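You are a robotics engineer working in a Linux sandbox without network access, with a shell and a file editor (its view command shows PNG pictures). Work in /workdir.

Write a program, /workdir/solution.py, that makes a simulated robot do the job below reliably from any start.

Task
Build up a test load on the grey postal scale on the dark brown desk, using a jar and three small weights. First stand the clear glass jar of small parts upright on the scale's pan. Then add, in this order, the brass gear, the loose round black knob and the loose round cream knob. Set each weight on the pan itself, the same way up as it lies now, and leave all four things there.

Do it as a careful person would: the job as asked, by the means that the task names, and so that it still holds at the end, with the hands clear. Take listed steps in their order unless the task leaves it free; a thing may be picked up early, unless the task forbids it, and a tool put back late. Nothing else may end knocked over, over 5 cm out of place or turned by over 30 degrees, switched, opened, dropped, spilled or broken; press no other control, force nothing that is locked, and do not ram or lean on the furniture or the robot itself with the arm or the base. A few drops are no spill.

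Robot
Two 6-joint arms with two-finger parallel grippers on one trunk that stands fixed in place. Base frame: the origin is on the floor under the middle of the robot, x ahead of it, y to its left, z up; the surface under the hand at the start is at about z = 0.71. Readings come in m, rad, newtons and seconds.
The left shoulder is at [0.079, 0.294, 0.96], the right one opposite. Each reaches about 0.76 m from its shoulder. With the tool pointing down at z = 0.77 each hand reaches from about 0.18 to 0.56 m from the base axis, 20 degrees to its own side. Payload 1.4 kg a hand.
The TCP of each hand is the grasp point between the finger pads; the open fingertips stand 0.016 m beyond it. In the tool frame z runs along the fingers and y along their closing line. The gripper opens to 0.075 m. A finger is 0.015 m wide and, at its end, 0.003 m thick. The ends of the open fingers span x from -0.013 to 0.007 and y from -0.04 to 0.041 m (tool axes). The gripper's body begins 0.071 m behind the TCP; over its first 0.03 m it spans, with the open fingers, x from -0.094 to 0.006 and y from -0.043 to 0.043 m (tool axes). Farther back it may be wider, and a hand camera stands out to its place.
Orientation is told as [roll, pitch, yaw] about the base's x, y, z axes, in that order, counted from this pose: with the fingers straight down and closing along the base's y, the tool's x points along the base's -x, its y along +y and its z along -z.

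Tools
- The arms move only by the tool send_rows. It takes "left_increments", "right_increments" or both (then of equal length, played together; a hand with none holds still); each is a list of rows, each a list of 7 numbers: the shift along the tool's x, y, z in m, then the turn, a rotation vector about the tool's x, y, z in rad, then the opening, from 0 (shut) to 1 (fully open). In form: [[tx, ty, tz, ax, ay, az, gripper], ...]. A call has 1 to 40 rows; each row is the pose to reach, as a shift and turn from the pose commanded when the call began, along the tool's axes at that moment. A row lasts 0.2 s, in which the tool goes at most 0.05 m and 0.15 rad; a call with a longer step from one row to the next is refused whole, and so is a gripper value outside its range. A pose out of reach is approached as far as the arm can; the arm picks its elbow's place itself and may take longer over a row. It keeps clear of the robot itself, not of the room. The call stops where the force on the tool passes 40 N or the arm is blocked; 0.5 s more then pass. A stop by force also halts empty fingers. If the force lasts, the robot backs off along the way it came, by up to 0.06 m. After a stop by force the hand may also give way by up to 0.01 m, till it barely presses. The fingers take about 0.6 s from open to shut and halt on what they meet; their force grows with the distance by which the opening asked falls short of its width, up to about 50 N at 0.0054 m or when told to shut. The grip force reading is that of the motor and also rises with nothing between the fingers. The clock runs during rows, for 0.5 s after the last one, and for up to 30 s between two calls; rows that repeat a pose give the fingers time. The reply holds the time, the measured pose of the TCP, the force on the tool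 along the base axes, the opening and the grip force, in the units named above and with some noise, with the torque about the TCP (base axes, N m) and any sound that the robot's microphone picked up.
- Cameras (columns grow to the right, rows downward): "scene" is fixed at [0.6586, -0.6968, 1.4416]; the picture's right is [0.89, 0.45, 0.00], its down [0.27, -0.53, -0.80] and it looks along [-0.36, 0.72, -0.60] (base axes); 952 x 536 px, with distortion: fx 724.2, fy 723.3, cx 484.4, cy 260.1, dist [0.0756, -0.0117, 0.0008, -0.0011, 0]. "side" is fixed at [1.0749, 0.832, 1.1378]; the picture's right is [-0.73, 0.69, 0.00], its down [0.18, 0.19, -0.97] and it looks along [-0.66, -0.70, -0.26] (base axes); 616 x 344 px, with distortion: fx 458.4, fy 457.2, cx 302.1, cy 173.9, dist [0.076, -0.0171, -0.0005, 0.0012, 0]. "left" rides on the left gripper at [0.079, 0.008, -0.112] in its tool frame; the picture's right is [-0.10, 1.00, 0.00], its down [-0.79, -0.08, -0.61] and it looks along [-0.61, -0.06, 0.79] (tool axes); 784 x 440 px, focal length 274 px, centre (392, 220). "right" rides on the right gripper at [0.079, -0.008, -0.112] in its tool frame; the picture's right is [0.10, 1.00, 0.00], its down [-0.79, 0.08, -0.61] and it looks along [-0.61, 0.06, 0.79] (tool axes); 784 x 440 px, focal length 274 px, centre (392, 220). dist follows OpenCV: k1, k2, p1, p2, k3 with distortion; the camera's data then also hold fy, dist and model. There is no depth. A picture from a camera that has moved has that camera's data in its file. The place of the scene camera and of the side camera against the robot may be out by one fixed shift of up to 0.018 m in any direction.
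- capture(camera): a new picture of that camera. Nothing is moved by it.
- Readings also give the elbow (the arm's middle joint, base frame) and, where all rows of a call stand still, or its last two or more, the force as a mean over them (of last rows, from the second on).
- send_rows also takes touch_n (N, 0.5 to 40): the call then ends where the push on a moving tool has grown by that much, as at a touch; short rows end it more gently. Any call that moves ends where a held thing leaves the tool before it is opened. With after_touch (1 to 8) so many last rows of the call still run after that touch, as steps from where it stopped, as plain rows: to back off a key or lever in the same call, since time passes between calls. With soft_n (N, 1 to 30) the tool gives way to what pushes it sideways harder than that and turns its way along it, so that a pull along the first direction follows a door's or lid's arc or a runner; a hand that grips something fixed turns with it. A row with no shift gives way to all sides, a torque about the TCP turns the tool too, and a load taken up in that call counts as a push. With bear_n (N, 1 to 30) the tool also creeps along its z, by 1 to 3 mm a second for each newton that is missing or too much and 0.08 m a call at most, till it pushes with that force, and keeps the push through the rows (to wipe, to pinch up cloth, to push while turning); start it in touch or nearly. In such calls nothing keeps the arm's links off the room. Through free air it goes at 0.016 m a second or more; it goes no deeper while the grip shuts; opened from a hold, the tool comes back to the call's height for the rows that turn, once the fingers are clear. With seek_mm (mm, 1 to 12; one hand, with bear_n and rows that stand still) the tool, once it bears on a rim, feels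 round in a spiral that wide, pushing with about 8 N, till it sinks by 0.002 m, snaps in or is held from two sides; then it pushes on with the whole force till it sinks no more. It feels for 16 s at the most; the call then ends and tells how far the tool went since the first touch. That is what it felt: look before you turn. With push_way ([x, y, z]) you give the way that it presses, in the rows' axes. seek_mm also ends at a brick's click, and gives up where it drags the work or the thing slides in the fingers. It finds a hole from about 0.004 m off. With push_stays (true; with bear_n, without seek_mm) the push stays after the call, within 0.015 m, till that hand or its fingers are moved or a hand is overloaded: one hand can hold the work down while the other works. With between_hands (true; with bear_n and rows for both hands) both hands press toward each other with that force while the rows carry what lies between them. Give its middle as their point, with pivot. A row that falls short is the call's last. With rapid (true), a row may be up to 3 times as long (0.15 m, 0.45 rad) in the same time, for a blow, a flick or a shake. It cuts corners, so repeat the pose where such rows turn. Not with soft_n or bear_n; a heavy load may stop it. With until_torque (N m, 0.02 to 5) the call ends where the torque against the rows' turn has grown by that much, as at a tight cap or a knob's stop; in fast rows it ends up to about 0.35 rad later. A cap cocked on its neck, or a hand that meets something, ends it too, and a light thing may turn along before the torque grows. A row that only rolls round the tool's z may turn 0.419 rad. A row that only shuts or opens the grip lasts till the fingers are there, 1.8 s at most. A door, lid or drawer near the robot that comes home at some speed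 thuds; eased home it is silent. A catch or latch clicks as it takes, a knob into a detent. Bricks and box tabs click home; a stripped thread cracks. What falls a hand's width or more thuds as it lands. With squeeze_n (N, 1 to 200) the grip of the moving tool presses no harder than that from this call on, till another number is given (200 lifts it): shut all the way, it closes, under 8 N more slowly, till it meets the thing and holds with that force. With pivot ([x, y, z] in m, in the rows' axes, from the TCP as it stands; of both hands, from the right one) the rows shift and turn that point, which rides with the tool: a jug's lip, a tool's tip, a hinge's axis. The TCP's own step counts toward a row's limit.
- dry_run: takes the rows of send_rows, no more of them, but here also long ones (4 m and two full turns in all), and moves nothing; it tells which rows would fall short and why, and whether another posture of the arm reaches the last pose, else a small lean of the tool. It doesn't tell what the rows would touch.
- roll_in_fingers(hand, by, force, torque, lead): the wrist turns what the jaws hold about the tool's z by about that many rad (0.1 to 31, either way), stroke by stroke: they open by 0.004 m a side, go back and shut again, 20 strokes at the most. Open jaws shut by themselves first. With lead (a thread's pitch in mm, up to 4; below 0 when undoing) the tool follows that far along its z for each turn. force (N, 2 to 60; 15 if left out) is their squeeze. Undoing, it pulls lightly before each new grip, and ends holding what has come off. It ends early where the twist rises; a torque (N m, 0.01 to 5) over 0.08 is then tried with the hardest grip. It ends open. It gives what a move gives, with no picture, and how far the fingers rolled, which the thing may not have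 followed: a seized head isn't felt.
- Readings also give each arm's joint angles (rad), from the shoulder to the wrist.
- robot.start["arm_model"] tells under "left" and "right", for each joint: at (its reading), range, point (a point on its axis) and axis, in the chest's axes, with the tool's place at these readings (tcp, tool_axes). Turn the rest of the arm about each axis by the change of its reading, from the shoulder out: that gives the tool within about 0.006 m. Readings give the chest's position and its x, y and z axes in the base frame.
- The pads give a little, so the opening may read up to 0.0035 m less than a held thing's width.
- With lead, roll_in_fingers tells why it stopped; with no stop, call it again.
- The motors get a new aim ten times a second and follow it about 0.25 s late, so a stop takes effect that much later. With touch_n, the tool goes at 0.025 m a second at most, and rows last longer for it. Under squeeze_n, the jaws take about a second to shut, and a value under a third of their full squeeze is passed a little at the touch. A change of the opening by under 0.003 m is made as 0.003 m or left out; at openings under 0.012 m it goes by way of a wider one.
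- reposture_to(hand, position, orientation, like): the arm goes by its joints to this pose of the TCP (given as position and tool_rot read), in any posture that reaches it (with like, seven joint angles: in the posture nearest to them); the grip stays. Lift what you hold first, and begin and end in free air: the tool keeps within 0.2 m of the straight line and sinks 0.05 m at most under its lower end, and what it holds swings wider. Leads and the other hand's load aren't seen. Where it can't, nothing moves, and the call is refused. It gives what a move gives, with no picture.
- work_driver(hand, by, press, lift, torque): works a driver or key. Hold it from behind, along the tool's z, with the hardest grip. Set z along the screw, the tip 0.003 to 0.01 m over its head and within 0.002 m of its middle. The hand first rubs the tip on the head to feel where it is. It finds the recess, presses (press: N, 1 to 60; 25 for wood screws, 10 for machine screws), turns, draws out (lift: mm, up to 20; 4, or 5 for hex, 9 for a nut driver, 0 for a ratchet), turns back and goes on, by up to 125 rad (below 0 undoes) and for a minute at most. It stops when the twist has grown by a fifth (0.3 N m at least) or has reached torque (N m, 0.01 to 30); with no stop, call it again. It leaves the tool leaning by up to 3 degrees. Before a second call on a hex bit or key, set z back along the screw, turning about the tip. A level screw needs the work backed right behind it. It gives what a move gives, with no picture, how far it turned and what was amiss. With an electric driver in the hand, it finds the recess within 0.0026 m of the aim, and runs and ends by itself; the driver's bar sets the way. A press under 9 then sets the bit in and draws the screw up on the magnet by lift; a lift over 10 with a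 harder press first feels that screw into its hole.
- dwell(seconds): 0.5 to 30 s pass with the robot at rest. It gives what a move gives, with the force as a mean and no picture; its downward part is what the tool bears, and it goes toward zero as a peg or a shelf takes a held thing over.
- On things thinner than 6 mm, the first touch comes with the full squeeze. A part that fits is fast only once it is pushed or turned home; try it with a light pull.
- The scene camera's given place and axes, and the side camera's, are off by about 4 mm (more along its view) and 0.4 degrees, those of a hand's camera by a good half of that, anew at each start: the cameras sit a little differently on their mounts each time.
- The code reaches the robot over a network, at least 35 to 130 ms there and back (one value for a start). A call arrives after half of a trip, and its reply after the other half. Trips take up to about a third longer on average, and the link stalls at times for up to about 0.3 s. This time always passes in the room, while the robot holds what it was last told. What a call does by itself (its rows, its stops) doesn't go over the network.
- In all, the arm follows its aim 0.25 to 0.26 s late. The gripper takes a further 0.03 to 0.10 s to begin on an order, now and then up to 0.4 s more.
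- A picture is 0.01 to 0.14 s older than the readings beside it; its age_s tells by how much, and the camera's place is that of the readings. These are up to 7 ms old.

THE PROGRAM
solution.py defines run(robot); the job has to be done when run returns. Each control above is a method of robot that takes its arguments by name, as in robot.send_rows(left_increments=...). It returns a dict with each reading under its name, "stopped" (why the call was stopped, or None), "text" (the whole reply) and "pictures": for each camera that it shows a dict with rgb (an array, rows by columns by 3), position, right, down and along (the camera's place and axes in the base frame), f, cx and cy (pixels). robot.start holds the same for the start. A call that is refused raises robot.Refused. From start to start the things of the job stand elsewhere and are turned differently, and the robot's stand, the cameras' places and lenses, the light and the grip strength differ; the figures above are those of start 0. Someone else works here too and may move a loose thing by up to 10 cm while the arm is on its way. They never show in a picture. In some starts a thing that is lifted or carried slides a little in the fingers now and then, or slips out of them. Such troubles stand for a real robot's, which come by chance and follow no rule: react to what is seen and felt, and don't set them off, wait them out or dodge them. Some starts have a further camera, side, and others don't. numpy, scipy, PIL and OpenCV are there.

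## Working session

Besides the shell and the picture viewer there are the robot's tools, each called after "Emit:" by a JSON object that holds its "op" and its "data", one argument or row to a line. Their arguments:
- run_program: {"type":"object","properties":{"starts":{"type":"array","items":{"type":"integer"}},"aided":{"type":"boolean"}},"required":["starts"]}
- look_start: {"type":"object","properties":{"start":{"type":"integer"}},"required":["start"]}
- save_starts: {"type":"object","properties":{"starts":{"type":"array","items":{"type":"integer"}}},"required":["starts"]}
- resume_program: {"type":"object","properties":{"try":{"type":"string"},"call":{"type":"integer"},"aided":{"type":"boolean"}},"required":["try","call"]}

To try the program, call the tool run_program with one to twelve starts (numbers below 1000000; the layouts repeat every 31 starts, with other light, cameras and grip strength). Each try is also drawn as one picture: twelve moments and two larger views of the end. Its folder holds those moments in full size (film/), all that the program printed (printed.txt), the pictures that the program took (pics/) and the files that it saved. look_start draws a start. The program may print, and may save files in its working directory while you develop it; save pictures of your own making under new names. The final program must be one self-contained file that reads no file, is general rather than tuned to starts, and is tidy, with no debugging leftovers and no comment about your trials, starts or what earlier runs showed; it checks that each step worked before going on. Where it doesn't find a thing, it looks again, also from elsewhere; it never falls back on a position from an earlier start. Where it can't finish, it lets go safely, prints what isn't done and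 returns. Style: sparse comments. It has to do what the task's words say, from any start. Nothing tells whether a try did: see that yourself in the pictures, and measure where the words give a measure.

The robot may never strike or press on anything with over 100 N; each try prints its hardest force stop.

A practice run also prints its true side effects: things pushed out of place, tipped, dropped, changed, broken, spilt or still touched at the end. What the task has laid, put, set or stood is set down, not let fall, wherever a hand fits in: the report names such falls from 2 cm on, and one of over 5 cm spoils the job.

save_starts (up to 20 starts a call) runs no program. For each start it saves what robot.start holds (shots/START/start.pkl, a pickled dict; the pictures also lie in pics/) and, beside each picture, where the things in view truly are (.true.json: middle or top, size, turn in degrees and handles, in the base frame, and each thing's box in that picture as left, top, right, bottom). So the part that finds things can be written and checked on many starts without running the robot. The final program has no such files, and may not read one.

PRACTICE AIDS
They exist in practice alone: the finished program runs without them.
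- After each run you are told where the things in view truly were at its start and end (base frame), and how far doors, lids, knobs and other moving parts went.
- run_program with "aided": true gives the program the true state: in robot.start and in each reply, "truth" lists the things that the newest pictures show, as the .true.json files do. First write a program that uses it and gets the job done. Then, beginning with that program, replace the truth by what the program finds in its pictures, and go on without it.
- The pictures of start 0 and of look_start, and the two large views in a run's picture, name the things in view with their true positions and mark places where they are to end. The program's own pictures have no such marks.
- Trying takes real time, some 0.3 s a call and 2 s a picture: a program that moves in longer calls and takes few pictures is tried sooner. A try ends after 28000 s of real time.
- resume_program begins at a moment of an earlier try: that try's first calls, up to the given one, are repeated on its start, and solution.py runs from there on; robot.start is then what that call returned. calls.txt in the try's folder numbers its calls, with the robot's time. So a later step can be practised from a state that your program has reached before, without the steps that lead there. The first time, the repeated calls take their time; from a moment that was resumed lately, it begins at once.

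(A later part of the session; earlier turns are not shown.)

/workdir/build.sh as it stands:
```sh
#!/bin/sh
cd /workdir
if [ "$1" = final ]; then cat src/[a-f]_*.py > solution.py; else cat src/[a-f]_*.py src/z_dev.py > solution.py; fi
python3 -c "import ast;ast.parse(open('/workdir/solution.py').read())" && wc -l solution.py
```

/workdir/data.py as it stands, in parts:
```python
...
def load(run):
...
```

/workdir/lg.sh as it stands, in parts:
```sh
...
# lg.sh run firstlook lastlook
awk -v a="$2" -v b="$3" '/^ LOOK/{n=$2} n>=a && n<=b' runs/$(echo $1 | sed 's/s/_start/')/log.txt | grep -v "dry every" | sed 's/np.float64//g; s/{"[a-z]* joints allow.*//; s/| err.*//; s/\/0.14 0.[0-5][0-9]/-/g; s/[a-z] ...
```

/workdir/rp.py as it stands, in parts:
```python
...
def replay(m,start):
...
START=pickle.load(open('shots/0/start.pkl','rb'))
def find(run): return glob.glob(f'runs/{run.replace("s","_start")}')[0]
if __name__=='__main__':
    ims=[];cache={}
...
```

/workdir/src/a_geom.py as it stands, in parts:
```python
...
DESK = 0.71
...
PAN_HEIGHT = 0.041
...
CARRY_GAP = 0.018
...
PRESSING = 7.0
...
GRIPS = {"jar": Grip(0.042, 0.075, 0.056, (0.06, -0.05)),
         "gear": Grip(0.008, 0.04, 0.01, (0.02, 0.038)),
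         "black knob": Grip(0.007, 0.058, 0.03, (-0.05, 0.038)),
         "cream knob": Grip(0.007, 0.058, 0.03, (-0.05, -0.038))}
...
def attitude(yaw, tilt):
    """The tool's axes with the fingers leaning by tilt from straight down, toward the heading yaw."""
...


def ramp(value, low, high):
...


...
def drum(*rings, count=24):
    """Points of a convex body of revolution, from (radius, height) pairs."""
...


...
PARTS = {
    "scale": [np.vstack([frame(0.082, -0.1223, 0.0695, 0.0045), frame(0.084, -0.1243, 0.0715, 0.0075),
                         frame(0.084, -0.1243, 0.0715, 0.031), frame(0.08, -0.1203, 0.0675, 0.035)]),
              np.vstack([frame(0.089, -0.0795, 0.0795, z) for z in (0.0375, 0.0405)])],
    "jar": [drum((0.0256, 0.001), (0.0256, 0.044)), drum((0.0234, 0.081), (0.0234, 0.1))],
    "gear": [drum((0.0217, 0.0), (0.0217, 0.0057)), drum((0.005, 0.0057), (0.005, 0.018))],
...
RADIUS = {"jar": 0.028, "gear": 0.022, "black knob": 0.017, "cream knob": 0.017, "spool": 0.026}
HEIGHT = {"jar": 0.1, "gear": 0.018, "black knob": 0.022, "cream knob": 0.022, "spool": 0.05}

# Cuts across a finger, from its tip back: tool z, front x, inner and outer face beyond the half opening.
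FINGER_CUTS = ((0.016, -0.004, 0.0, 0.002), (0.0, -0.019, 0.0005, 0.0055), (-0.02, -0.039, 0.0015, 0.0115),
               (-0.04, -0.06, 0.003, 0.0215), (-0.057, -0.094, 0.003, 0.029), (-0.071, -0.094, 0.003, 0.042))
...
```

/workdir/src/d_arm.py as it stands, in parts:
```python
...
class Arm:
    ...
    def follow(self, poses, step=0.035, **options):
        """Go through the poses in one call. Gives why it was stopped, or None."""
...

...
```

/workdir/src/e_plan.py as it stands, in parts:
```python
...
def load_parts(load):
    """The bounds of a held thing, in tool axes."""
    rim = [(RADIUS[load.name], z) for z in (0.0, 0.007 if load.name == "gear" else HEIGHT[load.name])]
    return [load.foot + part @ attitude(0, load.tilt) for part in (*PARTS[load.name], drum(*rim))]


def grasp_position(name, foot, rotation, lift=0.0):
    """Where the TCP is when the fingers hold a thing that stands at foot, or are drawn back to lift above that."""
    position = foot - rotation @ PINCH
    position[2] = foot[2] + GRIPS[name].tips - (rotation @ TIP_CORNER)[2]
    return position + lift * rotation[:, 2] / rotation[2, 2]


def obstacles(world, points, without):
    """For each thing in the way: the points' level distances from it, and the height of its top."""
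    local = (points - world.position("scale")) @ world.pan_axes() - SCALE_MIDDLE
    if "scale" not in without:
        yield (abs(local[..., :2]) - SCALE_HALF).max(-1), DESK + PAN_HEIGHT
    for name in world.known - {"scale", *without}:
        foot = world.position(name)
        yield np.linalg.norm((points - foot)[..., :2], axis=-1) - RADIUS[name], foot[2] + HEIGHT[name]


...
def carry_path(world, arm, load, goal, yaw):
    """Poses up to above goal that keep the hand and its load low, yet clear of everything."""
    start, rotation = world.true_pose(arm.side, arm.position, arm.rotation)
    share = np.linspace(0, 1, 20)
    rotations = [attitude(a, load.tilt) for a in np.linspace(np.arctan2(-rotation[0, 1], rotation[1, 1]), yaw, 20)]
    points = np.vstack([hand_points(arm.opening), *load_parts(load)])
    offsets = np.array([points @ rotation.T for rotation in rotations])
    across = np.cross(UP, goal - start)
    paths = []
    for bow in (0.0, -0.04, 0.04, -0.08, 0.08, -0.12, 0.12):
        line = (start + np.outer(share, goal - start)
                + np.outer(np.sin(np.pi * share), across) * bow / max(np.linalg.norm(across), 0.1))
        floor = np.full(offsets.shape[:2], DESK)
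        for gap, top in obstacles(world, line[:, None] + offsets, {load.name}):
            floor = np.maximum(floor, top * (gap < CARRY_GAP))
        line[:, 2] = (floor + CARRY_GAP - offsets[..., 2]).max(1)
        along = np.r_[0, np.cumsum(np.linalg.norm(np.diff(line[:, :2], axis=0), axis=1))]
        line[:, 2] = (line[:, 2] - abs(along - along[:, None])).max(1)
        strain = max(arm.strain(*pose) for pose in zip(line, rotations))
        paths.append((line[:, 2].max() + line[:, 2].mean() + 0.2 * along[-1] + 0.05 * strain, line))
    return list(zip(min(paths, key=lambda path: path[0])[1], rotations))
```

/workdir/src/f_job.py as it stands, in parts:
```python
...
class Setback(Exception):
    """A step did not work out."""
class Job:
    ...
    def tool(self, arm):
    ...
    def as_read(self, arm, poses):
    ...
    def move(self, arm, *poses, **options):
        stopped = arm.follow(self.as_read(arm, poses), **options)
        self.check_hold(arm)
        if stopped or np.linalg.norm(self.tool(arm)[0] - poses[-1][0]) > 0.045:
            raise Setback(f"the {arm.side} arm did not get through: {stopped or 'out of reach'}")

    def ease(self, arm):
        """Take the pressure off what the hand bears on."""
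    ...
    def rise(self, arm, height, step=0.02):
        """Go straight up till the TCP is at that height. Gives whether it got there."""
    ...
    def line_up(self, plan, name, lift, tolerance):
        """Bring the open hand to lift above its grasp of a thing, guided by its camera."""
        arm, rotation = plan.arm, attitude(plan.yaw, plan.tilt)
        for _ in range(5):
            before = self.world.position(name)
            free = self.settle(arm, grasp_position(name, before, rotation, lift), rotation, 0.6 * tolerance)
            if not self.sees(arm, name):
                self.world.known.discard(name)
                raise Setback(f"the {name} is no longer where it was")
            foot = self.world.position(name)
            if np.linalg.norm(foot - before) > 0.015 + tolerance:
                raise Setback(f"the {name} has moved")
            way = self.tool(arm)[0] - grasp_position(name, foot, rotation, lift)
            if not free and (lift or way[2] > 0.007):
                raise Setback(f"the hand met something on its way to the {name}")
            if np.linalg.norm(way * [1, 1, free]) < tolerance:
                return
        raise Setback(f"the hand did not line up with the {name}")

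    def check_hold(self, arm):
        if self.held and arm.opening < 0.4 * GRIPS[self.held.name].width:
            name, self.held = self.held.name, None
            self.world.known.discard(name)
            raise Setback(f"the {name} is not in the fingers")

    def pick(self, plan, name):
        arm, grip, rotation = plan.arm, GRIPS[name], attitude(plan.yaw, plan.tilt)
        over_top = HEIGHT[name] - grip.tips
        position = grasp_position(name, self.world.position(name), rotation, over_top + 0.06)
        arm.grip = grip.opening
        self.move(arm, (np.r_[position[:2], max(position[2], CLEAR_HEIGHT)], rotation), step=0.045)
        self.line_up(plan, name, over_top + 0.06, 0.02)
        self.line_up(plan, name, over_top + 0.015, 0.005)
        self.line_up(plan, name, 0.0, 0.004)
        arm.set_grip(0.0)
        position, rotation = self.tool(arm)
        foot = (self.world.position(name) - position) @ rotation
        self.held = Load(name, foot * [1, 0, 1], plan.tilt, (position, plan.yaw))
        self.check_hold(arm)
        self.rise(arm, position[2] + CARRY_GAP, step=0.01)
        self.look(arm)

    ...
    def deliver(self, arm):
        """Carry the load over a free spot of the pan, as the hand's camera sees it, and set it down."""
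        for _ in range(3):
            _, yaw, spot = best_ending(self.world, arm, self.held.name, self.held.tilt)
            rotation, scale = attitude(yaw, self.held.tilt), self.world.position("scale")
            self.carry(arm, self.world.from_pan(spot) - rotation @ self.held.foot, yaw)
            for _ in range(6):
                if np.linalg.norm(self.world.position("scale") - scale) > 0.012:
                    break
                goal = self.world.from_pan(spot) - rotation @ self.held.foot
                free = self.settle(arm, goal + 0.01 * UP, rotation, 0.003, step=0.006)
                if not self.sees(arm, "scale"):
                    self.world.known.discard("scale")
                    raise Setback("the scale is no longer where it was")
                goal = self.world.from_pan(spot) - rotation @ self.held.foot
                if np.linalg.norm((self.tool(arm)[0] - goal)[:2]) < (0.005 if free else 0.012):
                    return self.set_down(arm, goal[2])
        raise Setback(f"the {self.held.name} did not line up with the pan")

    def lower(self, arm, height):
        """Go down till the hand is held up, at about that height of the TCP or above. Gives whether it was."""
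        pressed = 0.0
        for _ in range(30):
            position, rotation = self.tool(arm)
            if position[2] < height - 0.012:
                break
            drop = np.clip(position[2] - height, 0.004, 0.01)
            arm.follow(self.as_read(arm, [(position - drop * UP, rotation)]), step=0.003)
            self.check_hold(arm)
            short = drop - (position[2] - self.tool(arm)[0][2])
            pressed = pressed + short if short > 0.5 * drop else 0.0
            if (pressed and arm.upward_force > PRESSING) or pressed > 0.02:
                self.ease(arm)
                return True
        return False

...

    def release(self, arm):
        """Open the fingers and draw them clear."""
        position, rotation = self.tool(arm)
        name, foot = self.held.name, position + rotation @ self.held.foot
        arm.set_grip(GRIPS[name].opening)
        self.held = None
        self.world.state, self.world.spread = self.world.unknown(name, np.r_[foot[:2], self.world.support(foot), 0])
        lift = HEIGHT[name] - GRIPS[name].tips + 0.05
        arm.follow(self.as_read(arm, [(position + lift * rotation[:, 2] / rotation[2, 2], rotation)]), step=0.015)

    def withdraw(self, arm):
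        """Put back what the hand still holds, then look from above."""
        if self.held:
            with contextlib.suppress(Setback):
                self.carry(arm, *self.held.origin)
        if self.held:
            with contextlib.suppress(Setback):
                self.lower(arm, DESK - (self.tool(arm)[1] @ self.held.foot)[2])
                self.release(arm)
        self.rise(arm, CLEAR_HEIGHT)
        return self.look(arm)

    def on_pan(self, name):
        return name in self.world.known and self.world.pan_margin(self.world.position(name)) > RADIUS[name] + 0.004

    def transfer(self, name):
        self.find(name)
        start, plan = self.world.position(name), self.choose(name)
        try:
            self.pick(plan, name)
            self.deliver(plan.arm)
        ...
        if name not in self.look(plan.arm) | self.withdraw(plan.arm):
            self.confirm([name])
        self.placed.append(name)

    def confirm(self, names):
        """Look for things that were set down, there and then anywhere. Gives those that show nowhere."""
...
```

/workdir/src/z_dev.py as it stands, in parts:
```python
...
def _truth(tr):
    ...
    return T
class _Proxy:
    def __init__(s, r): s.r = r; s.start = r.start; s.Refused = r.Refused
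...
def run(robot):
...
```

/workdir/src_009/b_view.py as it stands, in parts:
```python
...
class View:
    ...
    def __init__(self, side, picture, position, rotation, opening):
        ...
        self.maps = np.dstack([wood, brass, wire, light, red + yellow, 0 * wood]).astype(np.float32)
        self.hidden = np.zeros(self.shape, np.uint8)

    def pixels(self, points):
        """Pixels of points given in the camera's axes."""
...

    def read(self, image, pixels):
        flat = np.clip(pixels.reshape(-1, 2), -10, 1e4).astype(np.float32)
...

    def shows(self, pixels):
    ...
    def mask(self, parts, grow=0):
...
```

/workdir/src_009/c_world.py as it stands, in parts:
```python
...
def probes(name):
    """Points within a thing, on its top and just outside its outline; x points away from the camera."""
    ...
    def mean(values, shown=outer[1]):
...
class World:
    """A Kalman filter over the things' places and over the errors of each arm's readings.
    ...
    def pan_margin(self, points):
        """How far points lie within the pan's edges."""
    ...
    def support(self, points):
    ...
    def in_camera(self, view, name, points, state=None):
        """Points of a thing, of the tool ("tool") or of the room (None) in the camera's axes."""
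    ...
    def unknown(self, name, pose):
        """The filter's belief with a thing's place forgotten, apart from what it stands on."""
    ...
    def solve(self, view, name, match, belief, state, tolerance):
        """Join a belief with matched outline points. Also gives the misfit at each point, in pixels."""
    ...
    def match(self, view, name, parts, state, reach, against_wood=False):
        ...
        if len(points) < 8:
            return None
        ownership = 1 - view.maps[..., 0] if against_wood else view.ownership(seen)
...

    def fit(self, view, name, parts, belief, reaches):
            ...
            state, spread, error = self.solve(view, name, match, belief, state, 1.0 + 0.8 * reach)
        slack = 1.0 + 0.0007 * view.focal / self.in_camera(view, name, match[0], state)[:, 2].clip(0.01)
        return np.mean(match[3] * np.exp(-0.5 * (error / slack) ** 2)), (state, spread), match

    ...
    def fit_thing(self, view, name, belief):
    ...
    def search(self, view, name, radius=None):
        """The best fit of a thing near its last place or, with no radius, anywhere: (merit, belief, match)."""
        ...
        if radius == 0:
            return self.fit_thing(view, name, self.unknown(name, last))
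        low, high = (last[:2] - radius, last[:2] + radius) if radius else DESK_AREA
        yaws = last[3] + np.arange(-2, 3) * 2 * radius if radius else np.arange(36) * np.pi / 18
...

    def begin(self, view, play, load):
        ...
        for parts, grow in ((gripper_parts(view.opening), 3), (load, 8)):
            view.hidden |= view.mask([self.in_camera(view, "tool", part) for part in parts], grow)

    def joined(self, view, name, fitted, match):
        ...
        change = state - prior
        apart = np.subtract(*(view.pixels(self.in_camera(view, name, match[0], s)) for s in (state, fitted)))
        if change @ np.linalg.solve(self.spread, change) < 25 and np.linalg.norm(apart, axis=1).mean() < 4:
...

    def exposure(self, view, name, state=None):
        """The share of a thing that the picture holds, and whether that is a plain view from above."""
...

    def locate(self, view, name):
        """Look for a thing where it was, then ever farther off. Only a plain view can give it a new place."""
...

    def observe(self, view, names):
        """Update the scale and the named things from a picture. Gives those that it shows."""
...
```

View /workdir/v/a.jpg

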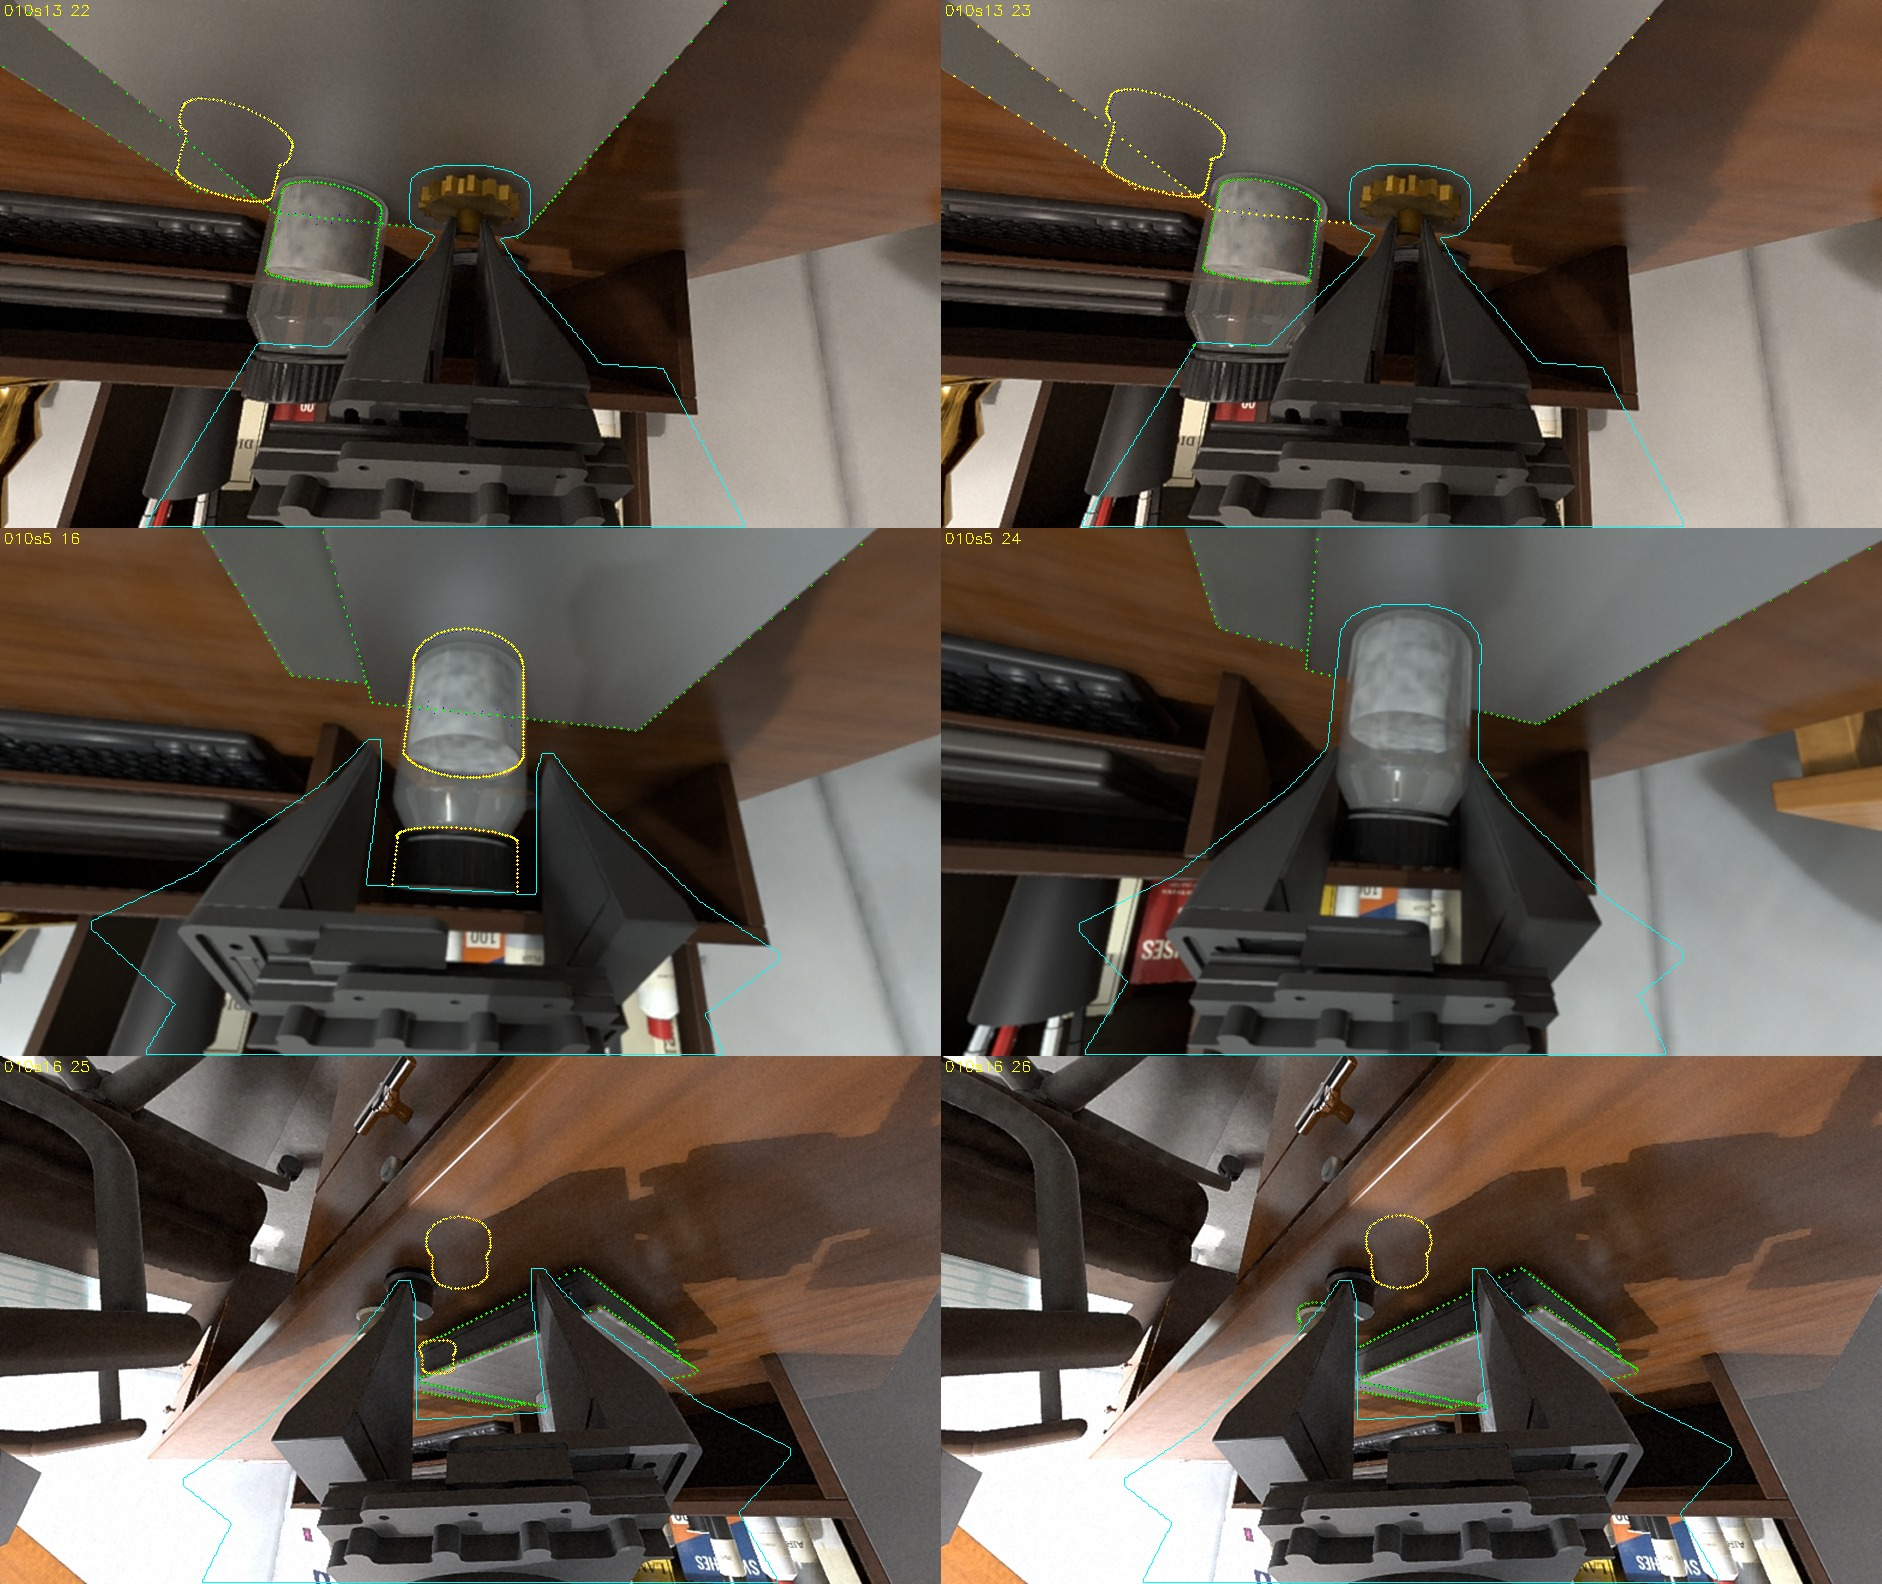

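```bash
cd /workdir && cat > ed.py <<'E'
def sub(f,a,b):
    f='/workdir/src/'+{'a':'a_geom','b':'b_view','c':'c_world','d':'d_arm','e':'e_plan','f':'f_job','z':'z_dev'}[f]+'.py'
    s=open(f).read(); assert s.count(a)==1,(f,a,s.count(a)); open(f,'w').write(s.replace(a,b))
def between(f,a,b,new):
    f='/workdir/src/'+{'a':'a_geom','b':'b_view','c':'c_world','d':'d_arm','e':'e_plan','f':'f_job','z':'z_dev'}[f]+'.py'
    s=open(f).read(); assert s.count(a)==1,(f,a,s.count(a)); i=s.index(a); j=s.index(b,i+len(a)) if b else len(s); open(f,'w').write(s[:i]+new+s[j:])
E
python3 - <<'E'
from ed import *
sub('a','''
# Cuts across''','''BOUNDS = {name: [drum((RADIUS[name], 0.0), (RADIUS[name], HEIGHT[name]))] for name in RADIUS}
BOUNDS.update(gear=PARTS["gear"], scale=PARTS["scale"])

# Cuts across''')
between('e','    rim = [(RADIUS[load.name]','\n\n\ndef grasp_position','''    return [load.foot + part @ attitude(0, load.tilt) for part in BOUNDS[load.name]]''')
sub('b','''        self.hidden = np.zeros(self.shape, np.uint8)
''','''        self.hand = self.hidden = np.zeros(self.shape, np.uint8)
''')
sub('b','''    def read(self, image''','''    def slack(self, points):
        """How many pixels an outline may be off at points given in the camera's axes."""
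        return 1.0 + 0.0007 * self.focal / np.maximum(points[:, 2], 0.01)

    def read(self, image''')
sub('c','''        slack = 1.0 + 0.0007 * view.focal / self.in_camera(view, name, match[0], state)[:, 2].clip(0.01)
''','''        slack = view.slack(self.in_camera(view, name, match[0], state))
''')
sub('c','''            view.hidden |= view.mask(''','''            view.hand |= view.mask(''')
between('c','        apart = np.subtract(','        return None','''        now, alone = (self.in_camera(view, name, match[0], s) for s in (state, fitted))
        apart = abs(((view.pixels(now) - view.pixels(alone)) * match[1]).sum(1)) / view.slack(now)
        if change @ np.linalg.solve(self.spread, change) < 25 and apart.mean() < 1.2:
            return state, spread
''')
between('c','    def locate(','    def observe','''    def covered(self, view, name):
        """The pixels where other things stand in front of a thing's known place."""
        foot = self.position(name)
        sight = view.position + view.rotation @ view.mount - foot
        ahead = [other for other in self.known - {name, "scale"} if name == "scale"
                 or np.linalg.norm((foot + sight - self.position(other))[:2]) < np.linalg.norm(sight[:2])]
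        line = foot + np.outer(np.linspace(0, PAN_HEIGHT, 12), sight / sight[2])
        if name != "scale" and foot[2] < DESK + PAN_HEIGHT / 2 and self.support(line).max() > DESK:
            ahead.append("scale")
        return view.mask([self.in_camera(view, other, part) for other in ahead for part in BOUNDS[other]], 3)

    def locate(self, view, name):
        """Look for a thing where it was, then ever farther off. Only a plain view can give it a new place."""
        sure = 0.6 if name == "scale" else 0.68
        tries, covered = [(None, sure)], self.covered(view, name)
        if name in self.known:
            view.hidden = view.hand | covered
            share, plain = self.exposure(view, name)
            tries = [(0, 0.57), (0.035, 0.5)] * int(share > 0.3) + [(0.14, sure if plain else 0.8)]
        for radius, least in tries:
            view.hidden = view.hand | covered * (radius == 0)
            merit, belief, match = self.search(view, name, radius)
            if merit < least:
                continue
            joined = name in self.known and self.joined(view, name, belief[0], match)
            if joined or (merit > (0.8 if radius == 0 else sure) and self.exposure(view, name, belief[0])[1]):
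                self.state, self.spread = joined or belief
                self.known.add(name)
                return True
        return False

''')
sub('f','''        self.check_hold(arm)
        self.rise(arm, position[2] + CARRY_GAP''','''        self.world.known.discard(name)
        self.check_hold(arm)
        self.rise(arm, position[2] + CARRY_GAP''')
sub('f','''            name, self.held = self.held.name, None
            self.world.known.discard(name)
''','''            name, self.held = self.held.name, None
''')
sub('f','''        lift = HEIGHT[name] - GRIPS[name].tips + 0.05
''','''        self.world.known.add(name)
        lift = HEIGHT[name] - GRIPS[name].tips + 0.05
''')
sub('e','''obstacles(world, line[:, None] + offsets, {load.name})''','''obstacles(world, line[:, None] + offsets)''')
sub('e','def obstacles(world, points, without):','def obstacles(world, points, without=()):')
between('e','    share = np.linspace(0, 1, 20)','    points = np.vstack([hand','''    start_yaw = np.arctan2(-rotation[0, 1], rotation[1, 1])
    share = np.linspace(0, 1, 3 + int(np.linalg.norm(goal - start) / 0.012 + abs(yaw - start_yaw) / 0.15))
    rotations = [attitude(start_yaw + part * (yaw - start_yaw), load.tilt) for part in share]
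''')
between('f','    def lower(','    def release(','''    def lower(self, arm, goal):
        """Go down toward goal and on, till the hand is lightly held up. Gives whether it was."""
        (position, rotation), pressed = self.tool(arm), 0.0
        for _ in range(30):
            if position[2] < goal[2] - 0.012:
                break
            way = np.clip(goal - position, [-0.002, -0.002, -0.01], [0.002, 0.002, -0.004])
            arm.follow(self.as_read(arm, [(position + way, rotation)]), step=0.003)
            self.check_hold(arm)
            before, position = position, self.tool(arm)[0]
            short = position[2] - before[2] - way[2]
            pressed = pressed + short if short > -0.6 * way[2] else 0.0
            if pressed > (0.003 if position[2] < goal[2] + 0.003 or arm.upward_force > PRESSING else 0.013):
                self.ease(arm)
                return True
        return False

    def set_down(self, arm, goal):
        if not self.lower(arm, goal):
            raise Setback(f"nothing was felt under the {self.held.name}")
        self.release(arm)

''')
sub('f','return self.set_down(arm, goal[2])','return self.set_down(arm, goal)')
sub('f','''                self.lower(arm, DESK - (self.tool(arm)[1] @ self.held.foot)[2])
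''','''                position, rotation = self.tool(arm)
                self.lower(arm, np.r_[position[:2], DESK - (rotation @ self.held.foot)[2]])
''')
between('f','    def on_pan(','    def transfer','''    def on_pan(self, name, slack=0.008):
        return name in self.world.known and self.world.pan_margin(self.world.position(name)) > RADIUS[name] - slack

''')
sub('f','''            self.confirm([name])
''','''            self.confirm([name])
        if not self.on_pan(name, -0.005) and self.world.support(start) == DESK:
            raise Setback(f"the {name} does not stand well within the pan")
''')
E
./build.sh
cat > t_merit.py <<'E'
"""merit of in-place fits: true place against a wrong place"""
import sys
from rp import *
from multiprocessing import Pool
exec(open('src/z_dev.py').read().split('class _Proxy')[0])
def job(run):
    rng=np.random.default_rng(0);out=[]
    for i,m in enumerate(load(run)):
        T=_truth(m['truth'])
        m['before']=(*m['before'][:2],set(m['before'][2])-({m['held'][0]} if m['held'] else set()))
        W,v,seen=replay(m,START)
        for n,r,x in list(notes):
            if r!=0 or n not in T: continue
            there=np.linalg.norm(m['before'][0][W.slot[n][:2]]-T[n][:2])<0.02
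            v.hidden=v.hand|W.covered(v,n);sh,plain=W.exposure(v,n)
            near=n=='scale' and bool(m['held']) or np.linalg.norm((W.position(n)-m['p'])@m['R'][:,:2])<0.05
            out.append((run[5:],i,n,there,x[0],n in seen,sh,near,False))
            if near and n!='scale' and there:
                for k in range(3):
                    W2=World();W2.state,W2.spread,W2.known=W.state.copy(),W.spread.copy(),set(W.known);a=rng.uniform(0,7);W2.state[W.slot[n][:2]]+=rng.uniform(0.04,0.07)*np.array([np.cos(a),np.sin(a)])
                    W2.spread[W.slot[m['side']][:6],W.slot[m['side']][:6]]+=np.repeat([0.008,0.002],3)**2
                    v.hidden=v.hand|W2.covered(v,n);sh=W2.exposure(v,n)[0]
                    if sh>0.3:
                        q,b,mt=W2.search(v,n,0);out.append((run[5:],i,n,False,q,bool(q>0.4 and W2.joined(v,n,b[0],mt)),sh,near,True))
    return out
if __name__=='__main__':
    R=sum(Pool(2).map(job,sorted(sum([glob.glob('runs/%s*'%a.replace('s','_start')) for a in sys.argv[1:]],[]))),[])
    for n in PARTS:
        for near in (True,False):
            a=np.array([r[4] for r in R if r[2]==n and r[3] and r[7]==near])
            if len(a):print(n,'near' if near else 'far',len(a),np.percentile(a,[0,2,10,50]),'missed',[(r[0],r[1],round(r[4],2)) for r in R if r[2]==n and r[3] and r[7]==near and not r[5]][:8 if near else 0],sum(1 for r in R if r[2]==n and r[3] and r[7]==near and not r[5]))
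        a=[r for r in R if r[2]==n and not r[3]]
        print('   wrong',len(a),'joined:',[(round(float(r[4]),2),round(float(r[6]),1)) for r in sorted(a,key=lambda r:-r[4]) if r[5]][:12])
E
OMP_NUM_THREADS=1 python3 t_merit.py 010 009s8 009s9 009s10 009s11 | sed 's/np.float64//g'
```

```text
1052 solution.py
scale near 227 [0.6019 0.6816 0.8194 0.9119] missed [('010_start5', 31, (0.63))] 1
scale far 299 [0.1768 0.5745 0.8026 0.9404] missed [] 5
   wrong 2 joined: [(0.95, 1.0), (0.47, 1.0)]
jar near 145 [0.5809 0.6277 0.7296 0.8499] missed [] 0
jar far 171 [0.2899 0.3784 0.6546 0.8271] missed [] 6
   wrong 442 joined: [(0.98, 1.0), (0.96, 1.0), (0.96, 1.0), (0.95, 0.9), (0.69, 0.7), (0.63, 0.6), (0.62, 0.5), (0.6, 0.8), (0.6, 0.6), (0.6, 0.6), (0.56, 0.9), (0.56, 1.0)]
gear near 56 [0.9282 0.9338 0.9429 0.9664] missed [] 0
gear far 239 [0.4797 0.9081 0.9568 0.9733] missed [] 0
   wrong 166 joined: [(0.99, 1.0), (0.97, 1.0), (0.67, 0.9), (0.66, 0.9), (0.65, 0.6), (0.6, 1.0), (0.55, 0.5), (0.55, 1.0), (0.55, 1.0), (0.54, 0.4), (0.54, 0.4), (0.54, 1.0)]
black knob near 51 [0.5645 0.9468 0.9636 0.9809] missed [] 0
black knob far 161 [0.4552 0.9043 0.954  0.9829] missed [] 0
   wrong 146 joined: [(0.99, 1.0), (0.98, 1.0), (0.97, 1.0), (0.95, 1.0), (0.74, 0.3), (0.67, 0.8), (0.66, 0.3), (0.65, 0.5), (0.62, 0.6), (0.62, 0.6), (0.58, 0.6), (0.58, 1.0)]
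cream knob near 45 [0.9103 0.932  0.9596 0.9874] missed [] 0
cream knob far 151 [0.106  0.9041 0.9518 0.9837] missed [] 0
   wrong 129 joined: [(0.99, 1.0), (0.99, 1.0), (0.99, 1.0), (0.96, 1.0), (0.96, 1.0), (0.95, 1.0), (0.73, 0.9), (0.73, 0.4), (0.69, 0.9), (0.63, 0.3), (0.62, 1.0), (0.62, 1.0)]
spool near 1 [0.9954 0.9954 0.9954 0.9954] missed [] 0
spool far 215 [0.4851 0.7553 0.9333 0.9865] missed [] 1
   wrong 9 joined: [(0.99, 0.9), (0.99, 1.0), (0.99, 0.6), (0.99, 1.0), (0.98, 1.0), (0.97, 0.9)]
```

```bash
cd /workdir && python3 - <<'E'
from ed import *
sub('c','''            return self.fit_thing(view, name, self.unknown(name, last))
''','''            quality, belief, match = self.fit_thing(view, name, self.unknown(name, last))
            inner = view.pixels(self.in_camera(view, name, probes(name)[0], belief[0]))
            wood = np.average(view.read(view.maps, inner)[:, 0], weights=view.shows(inner) + 1e-6)
            return quality * ramp(wood, 0.9, 0.5), belief, match
''')
sub('c','''tries = [(0, 0.57), (0.035, 0.5)] * int(share > 0.3) + [(0.14, sure if plain else 0.8)]''','''tries = [(0, 0.55 if name in ("scale", "jar") else 0.76), (0.035, 0.5)] * int(share > 0.3)
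            tries.append((0.14, sure if plain else 0.8))''')
E
./build.sh; OMP_NUM_THREADS=1 python3 t_merit.py 010 009s8 009s9 009s10 009s11 | sed 's/np.float64//g'
```

```text
1056 solution.py
scale near 227 [0.5016 0.6629 0.8194 0.9119] missed [('010_start15', 18, (0.5)), ('010_start5', 31, (0.63))] 2
scale far 299 [0.1768 0.5745 0.8026 0.9404] missed [] 4
   wrong 2 joined: [(0.95, 1.0), (0.47, 1.0)]
jar near 145 [0.5809 0.6277 0.7296 0.8499] missed [] 0
jar far 171 [0.2564 0.3732 0.6546 0.8271] missed [] 5
   wrong 442 joined: [(0.98, 1.0), (0.96, 1.0), (0.96, 1.0), (0.95, 0.9), (0.63, 0.6), (0.62, 0.5), (0.6, 0.8), (0.6, 0.6), (0.6, 0.6), (0.56, 1.0), (0.53, 1.0), (0.52, 1.0)]
gear near 56 [0.8545 0.8766 0.9429 0.9664] missed [] 0
gear far 239 [0.218  0.9027 0.9565 0.9733] missed [] 0
   wrong 166 joined: [(0.99, 1.0), (0.97, 1.0), (0.67, 0.9), (0.65, 0.6), (0.6, 1.0), (0.55, 0.5), (0.55, 1.0), (0.55, 1.0), (0.53, 1.0), (0.52, 1.0), (0.5, 1.0), (0.48, 1.0)]
black knob near 51 [0.     0.9468 0.9636 0.9809] missed [] 0
black knob far 161 [0.4552 0.9043 0.954  0.9829] missed [] 0
   wrong 146 joined: [(0.99, 1.0), (0.98, 1.0), (0.97, 1.0), (0.95, 1.0), (0.67, 0.8), (0.65, 0.5), (0.62, 0.6), (0.62, 0.6), (0.56, 1.0), (0.56, 0.3), (0.53, 0.9), (0.51, 0.7)]
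cream knob near 45 [0.9103 0.932  0.9596 0.9874] missed [] 0
cream knob far 151 [0.     0.9041 0.9518 0.9837] missed [] 0
   wrong 129 joined: [(0.99, 1.0), (0.99, 1.0), (0.99, 1.0), (0.96, 1.0), (0.96, 1.0), (0.95, 1.0), (0.73, 0.9), (0.73, 0.4), (0.69, 0.9), (0.62, 1.0), (0.62, 1.0), (0.52, 1.0)]
spool near 1 [0.9954 0.9954 0.9954 0.9954] missed [] 0
spool far 215 [0.3026 0.7553 0.9333 0.9865] missed [] 5
   wrong 9 joined: [(0.99, 0.9), (0.99, 1.0), (0.99, 0.6), (0.99, 1.0), (0.98, 1.0), (0.97, 0.9)]
```

```bash
cd /workdir && python3 - <<'E'
from ed import *
between('c','            quality, belief, match = self.fit_thing(view, name, self.unknown(name, last))','        low, high = (last','''            return self.fit_thing(view, name, self.unknown(name, last))
''')
sub('c','(0, 0.55 if','(0, 0.57 if')
E
./build.sh
```

```text
1053 solution.py
```

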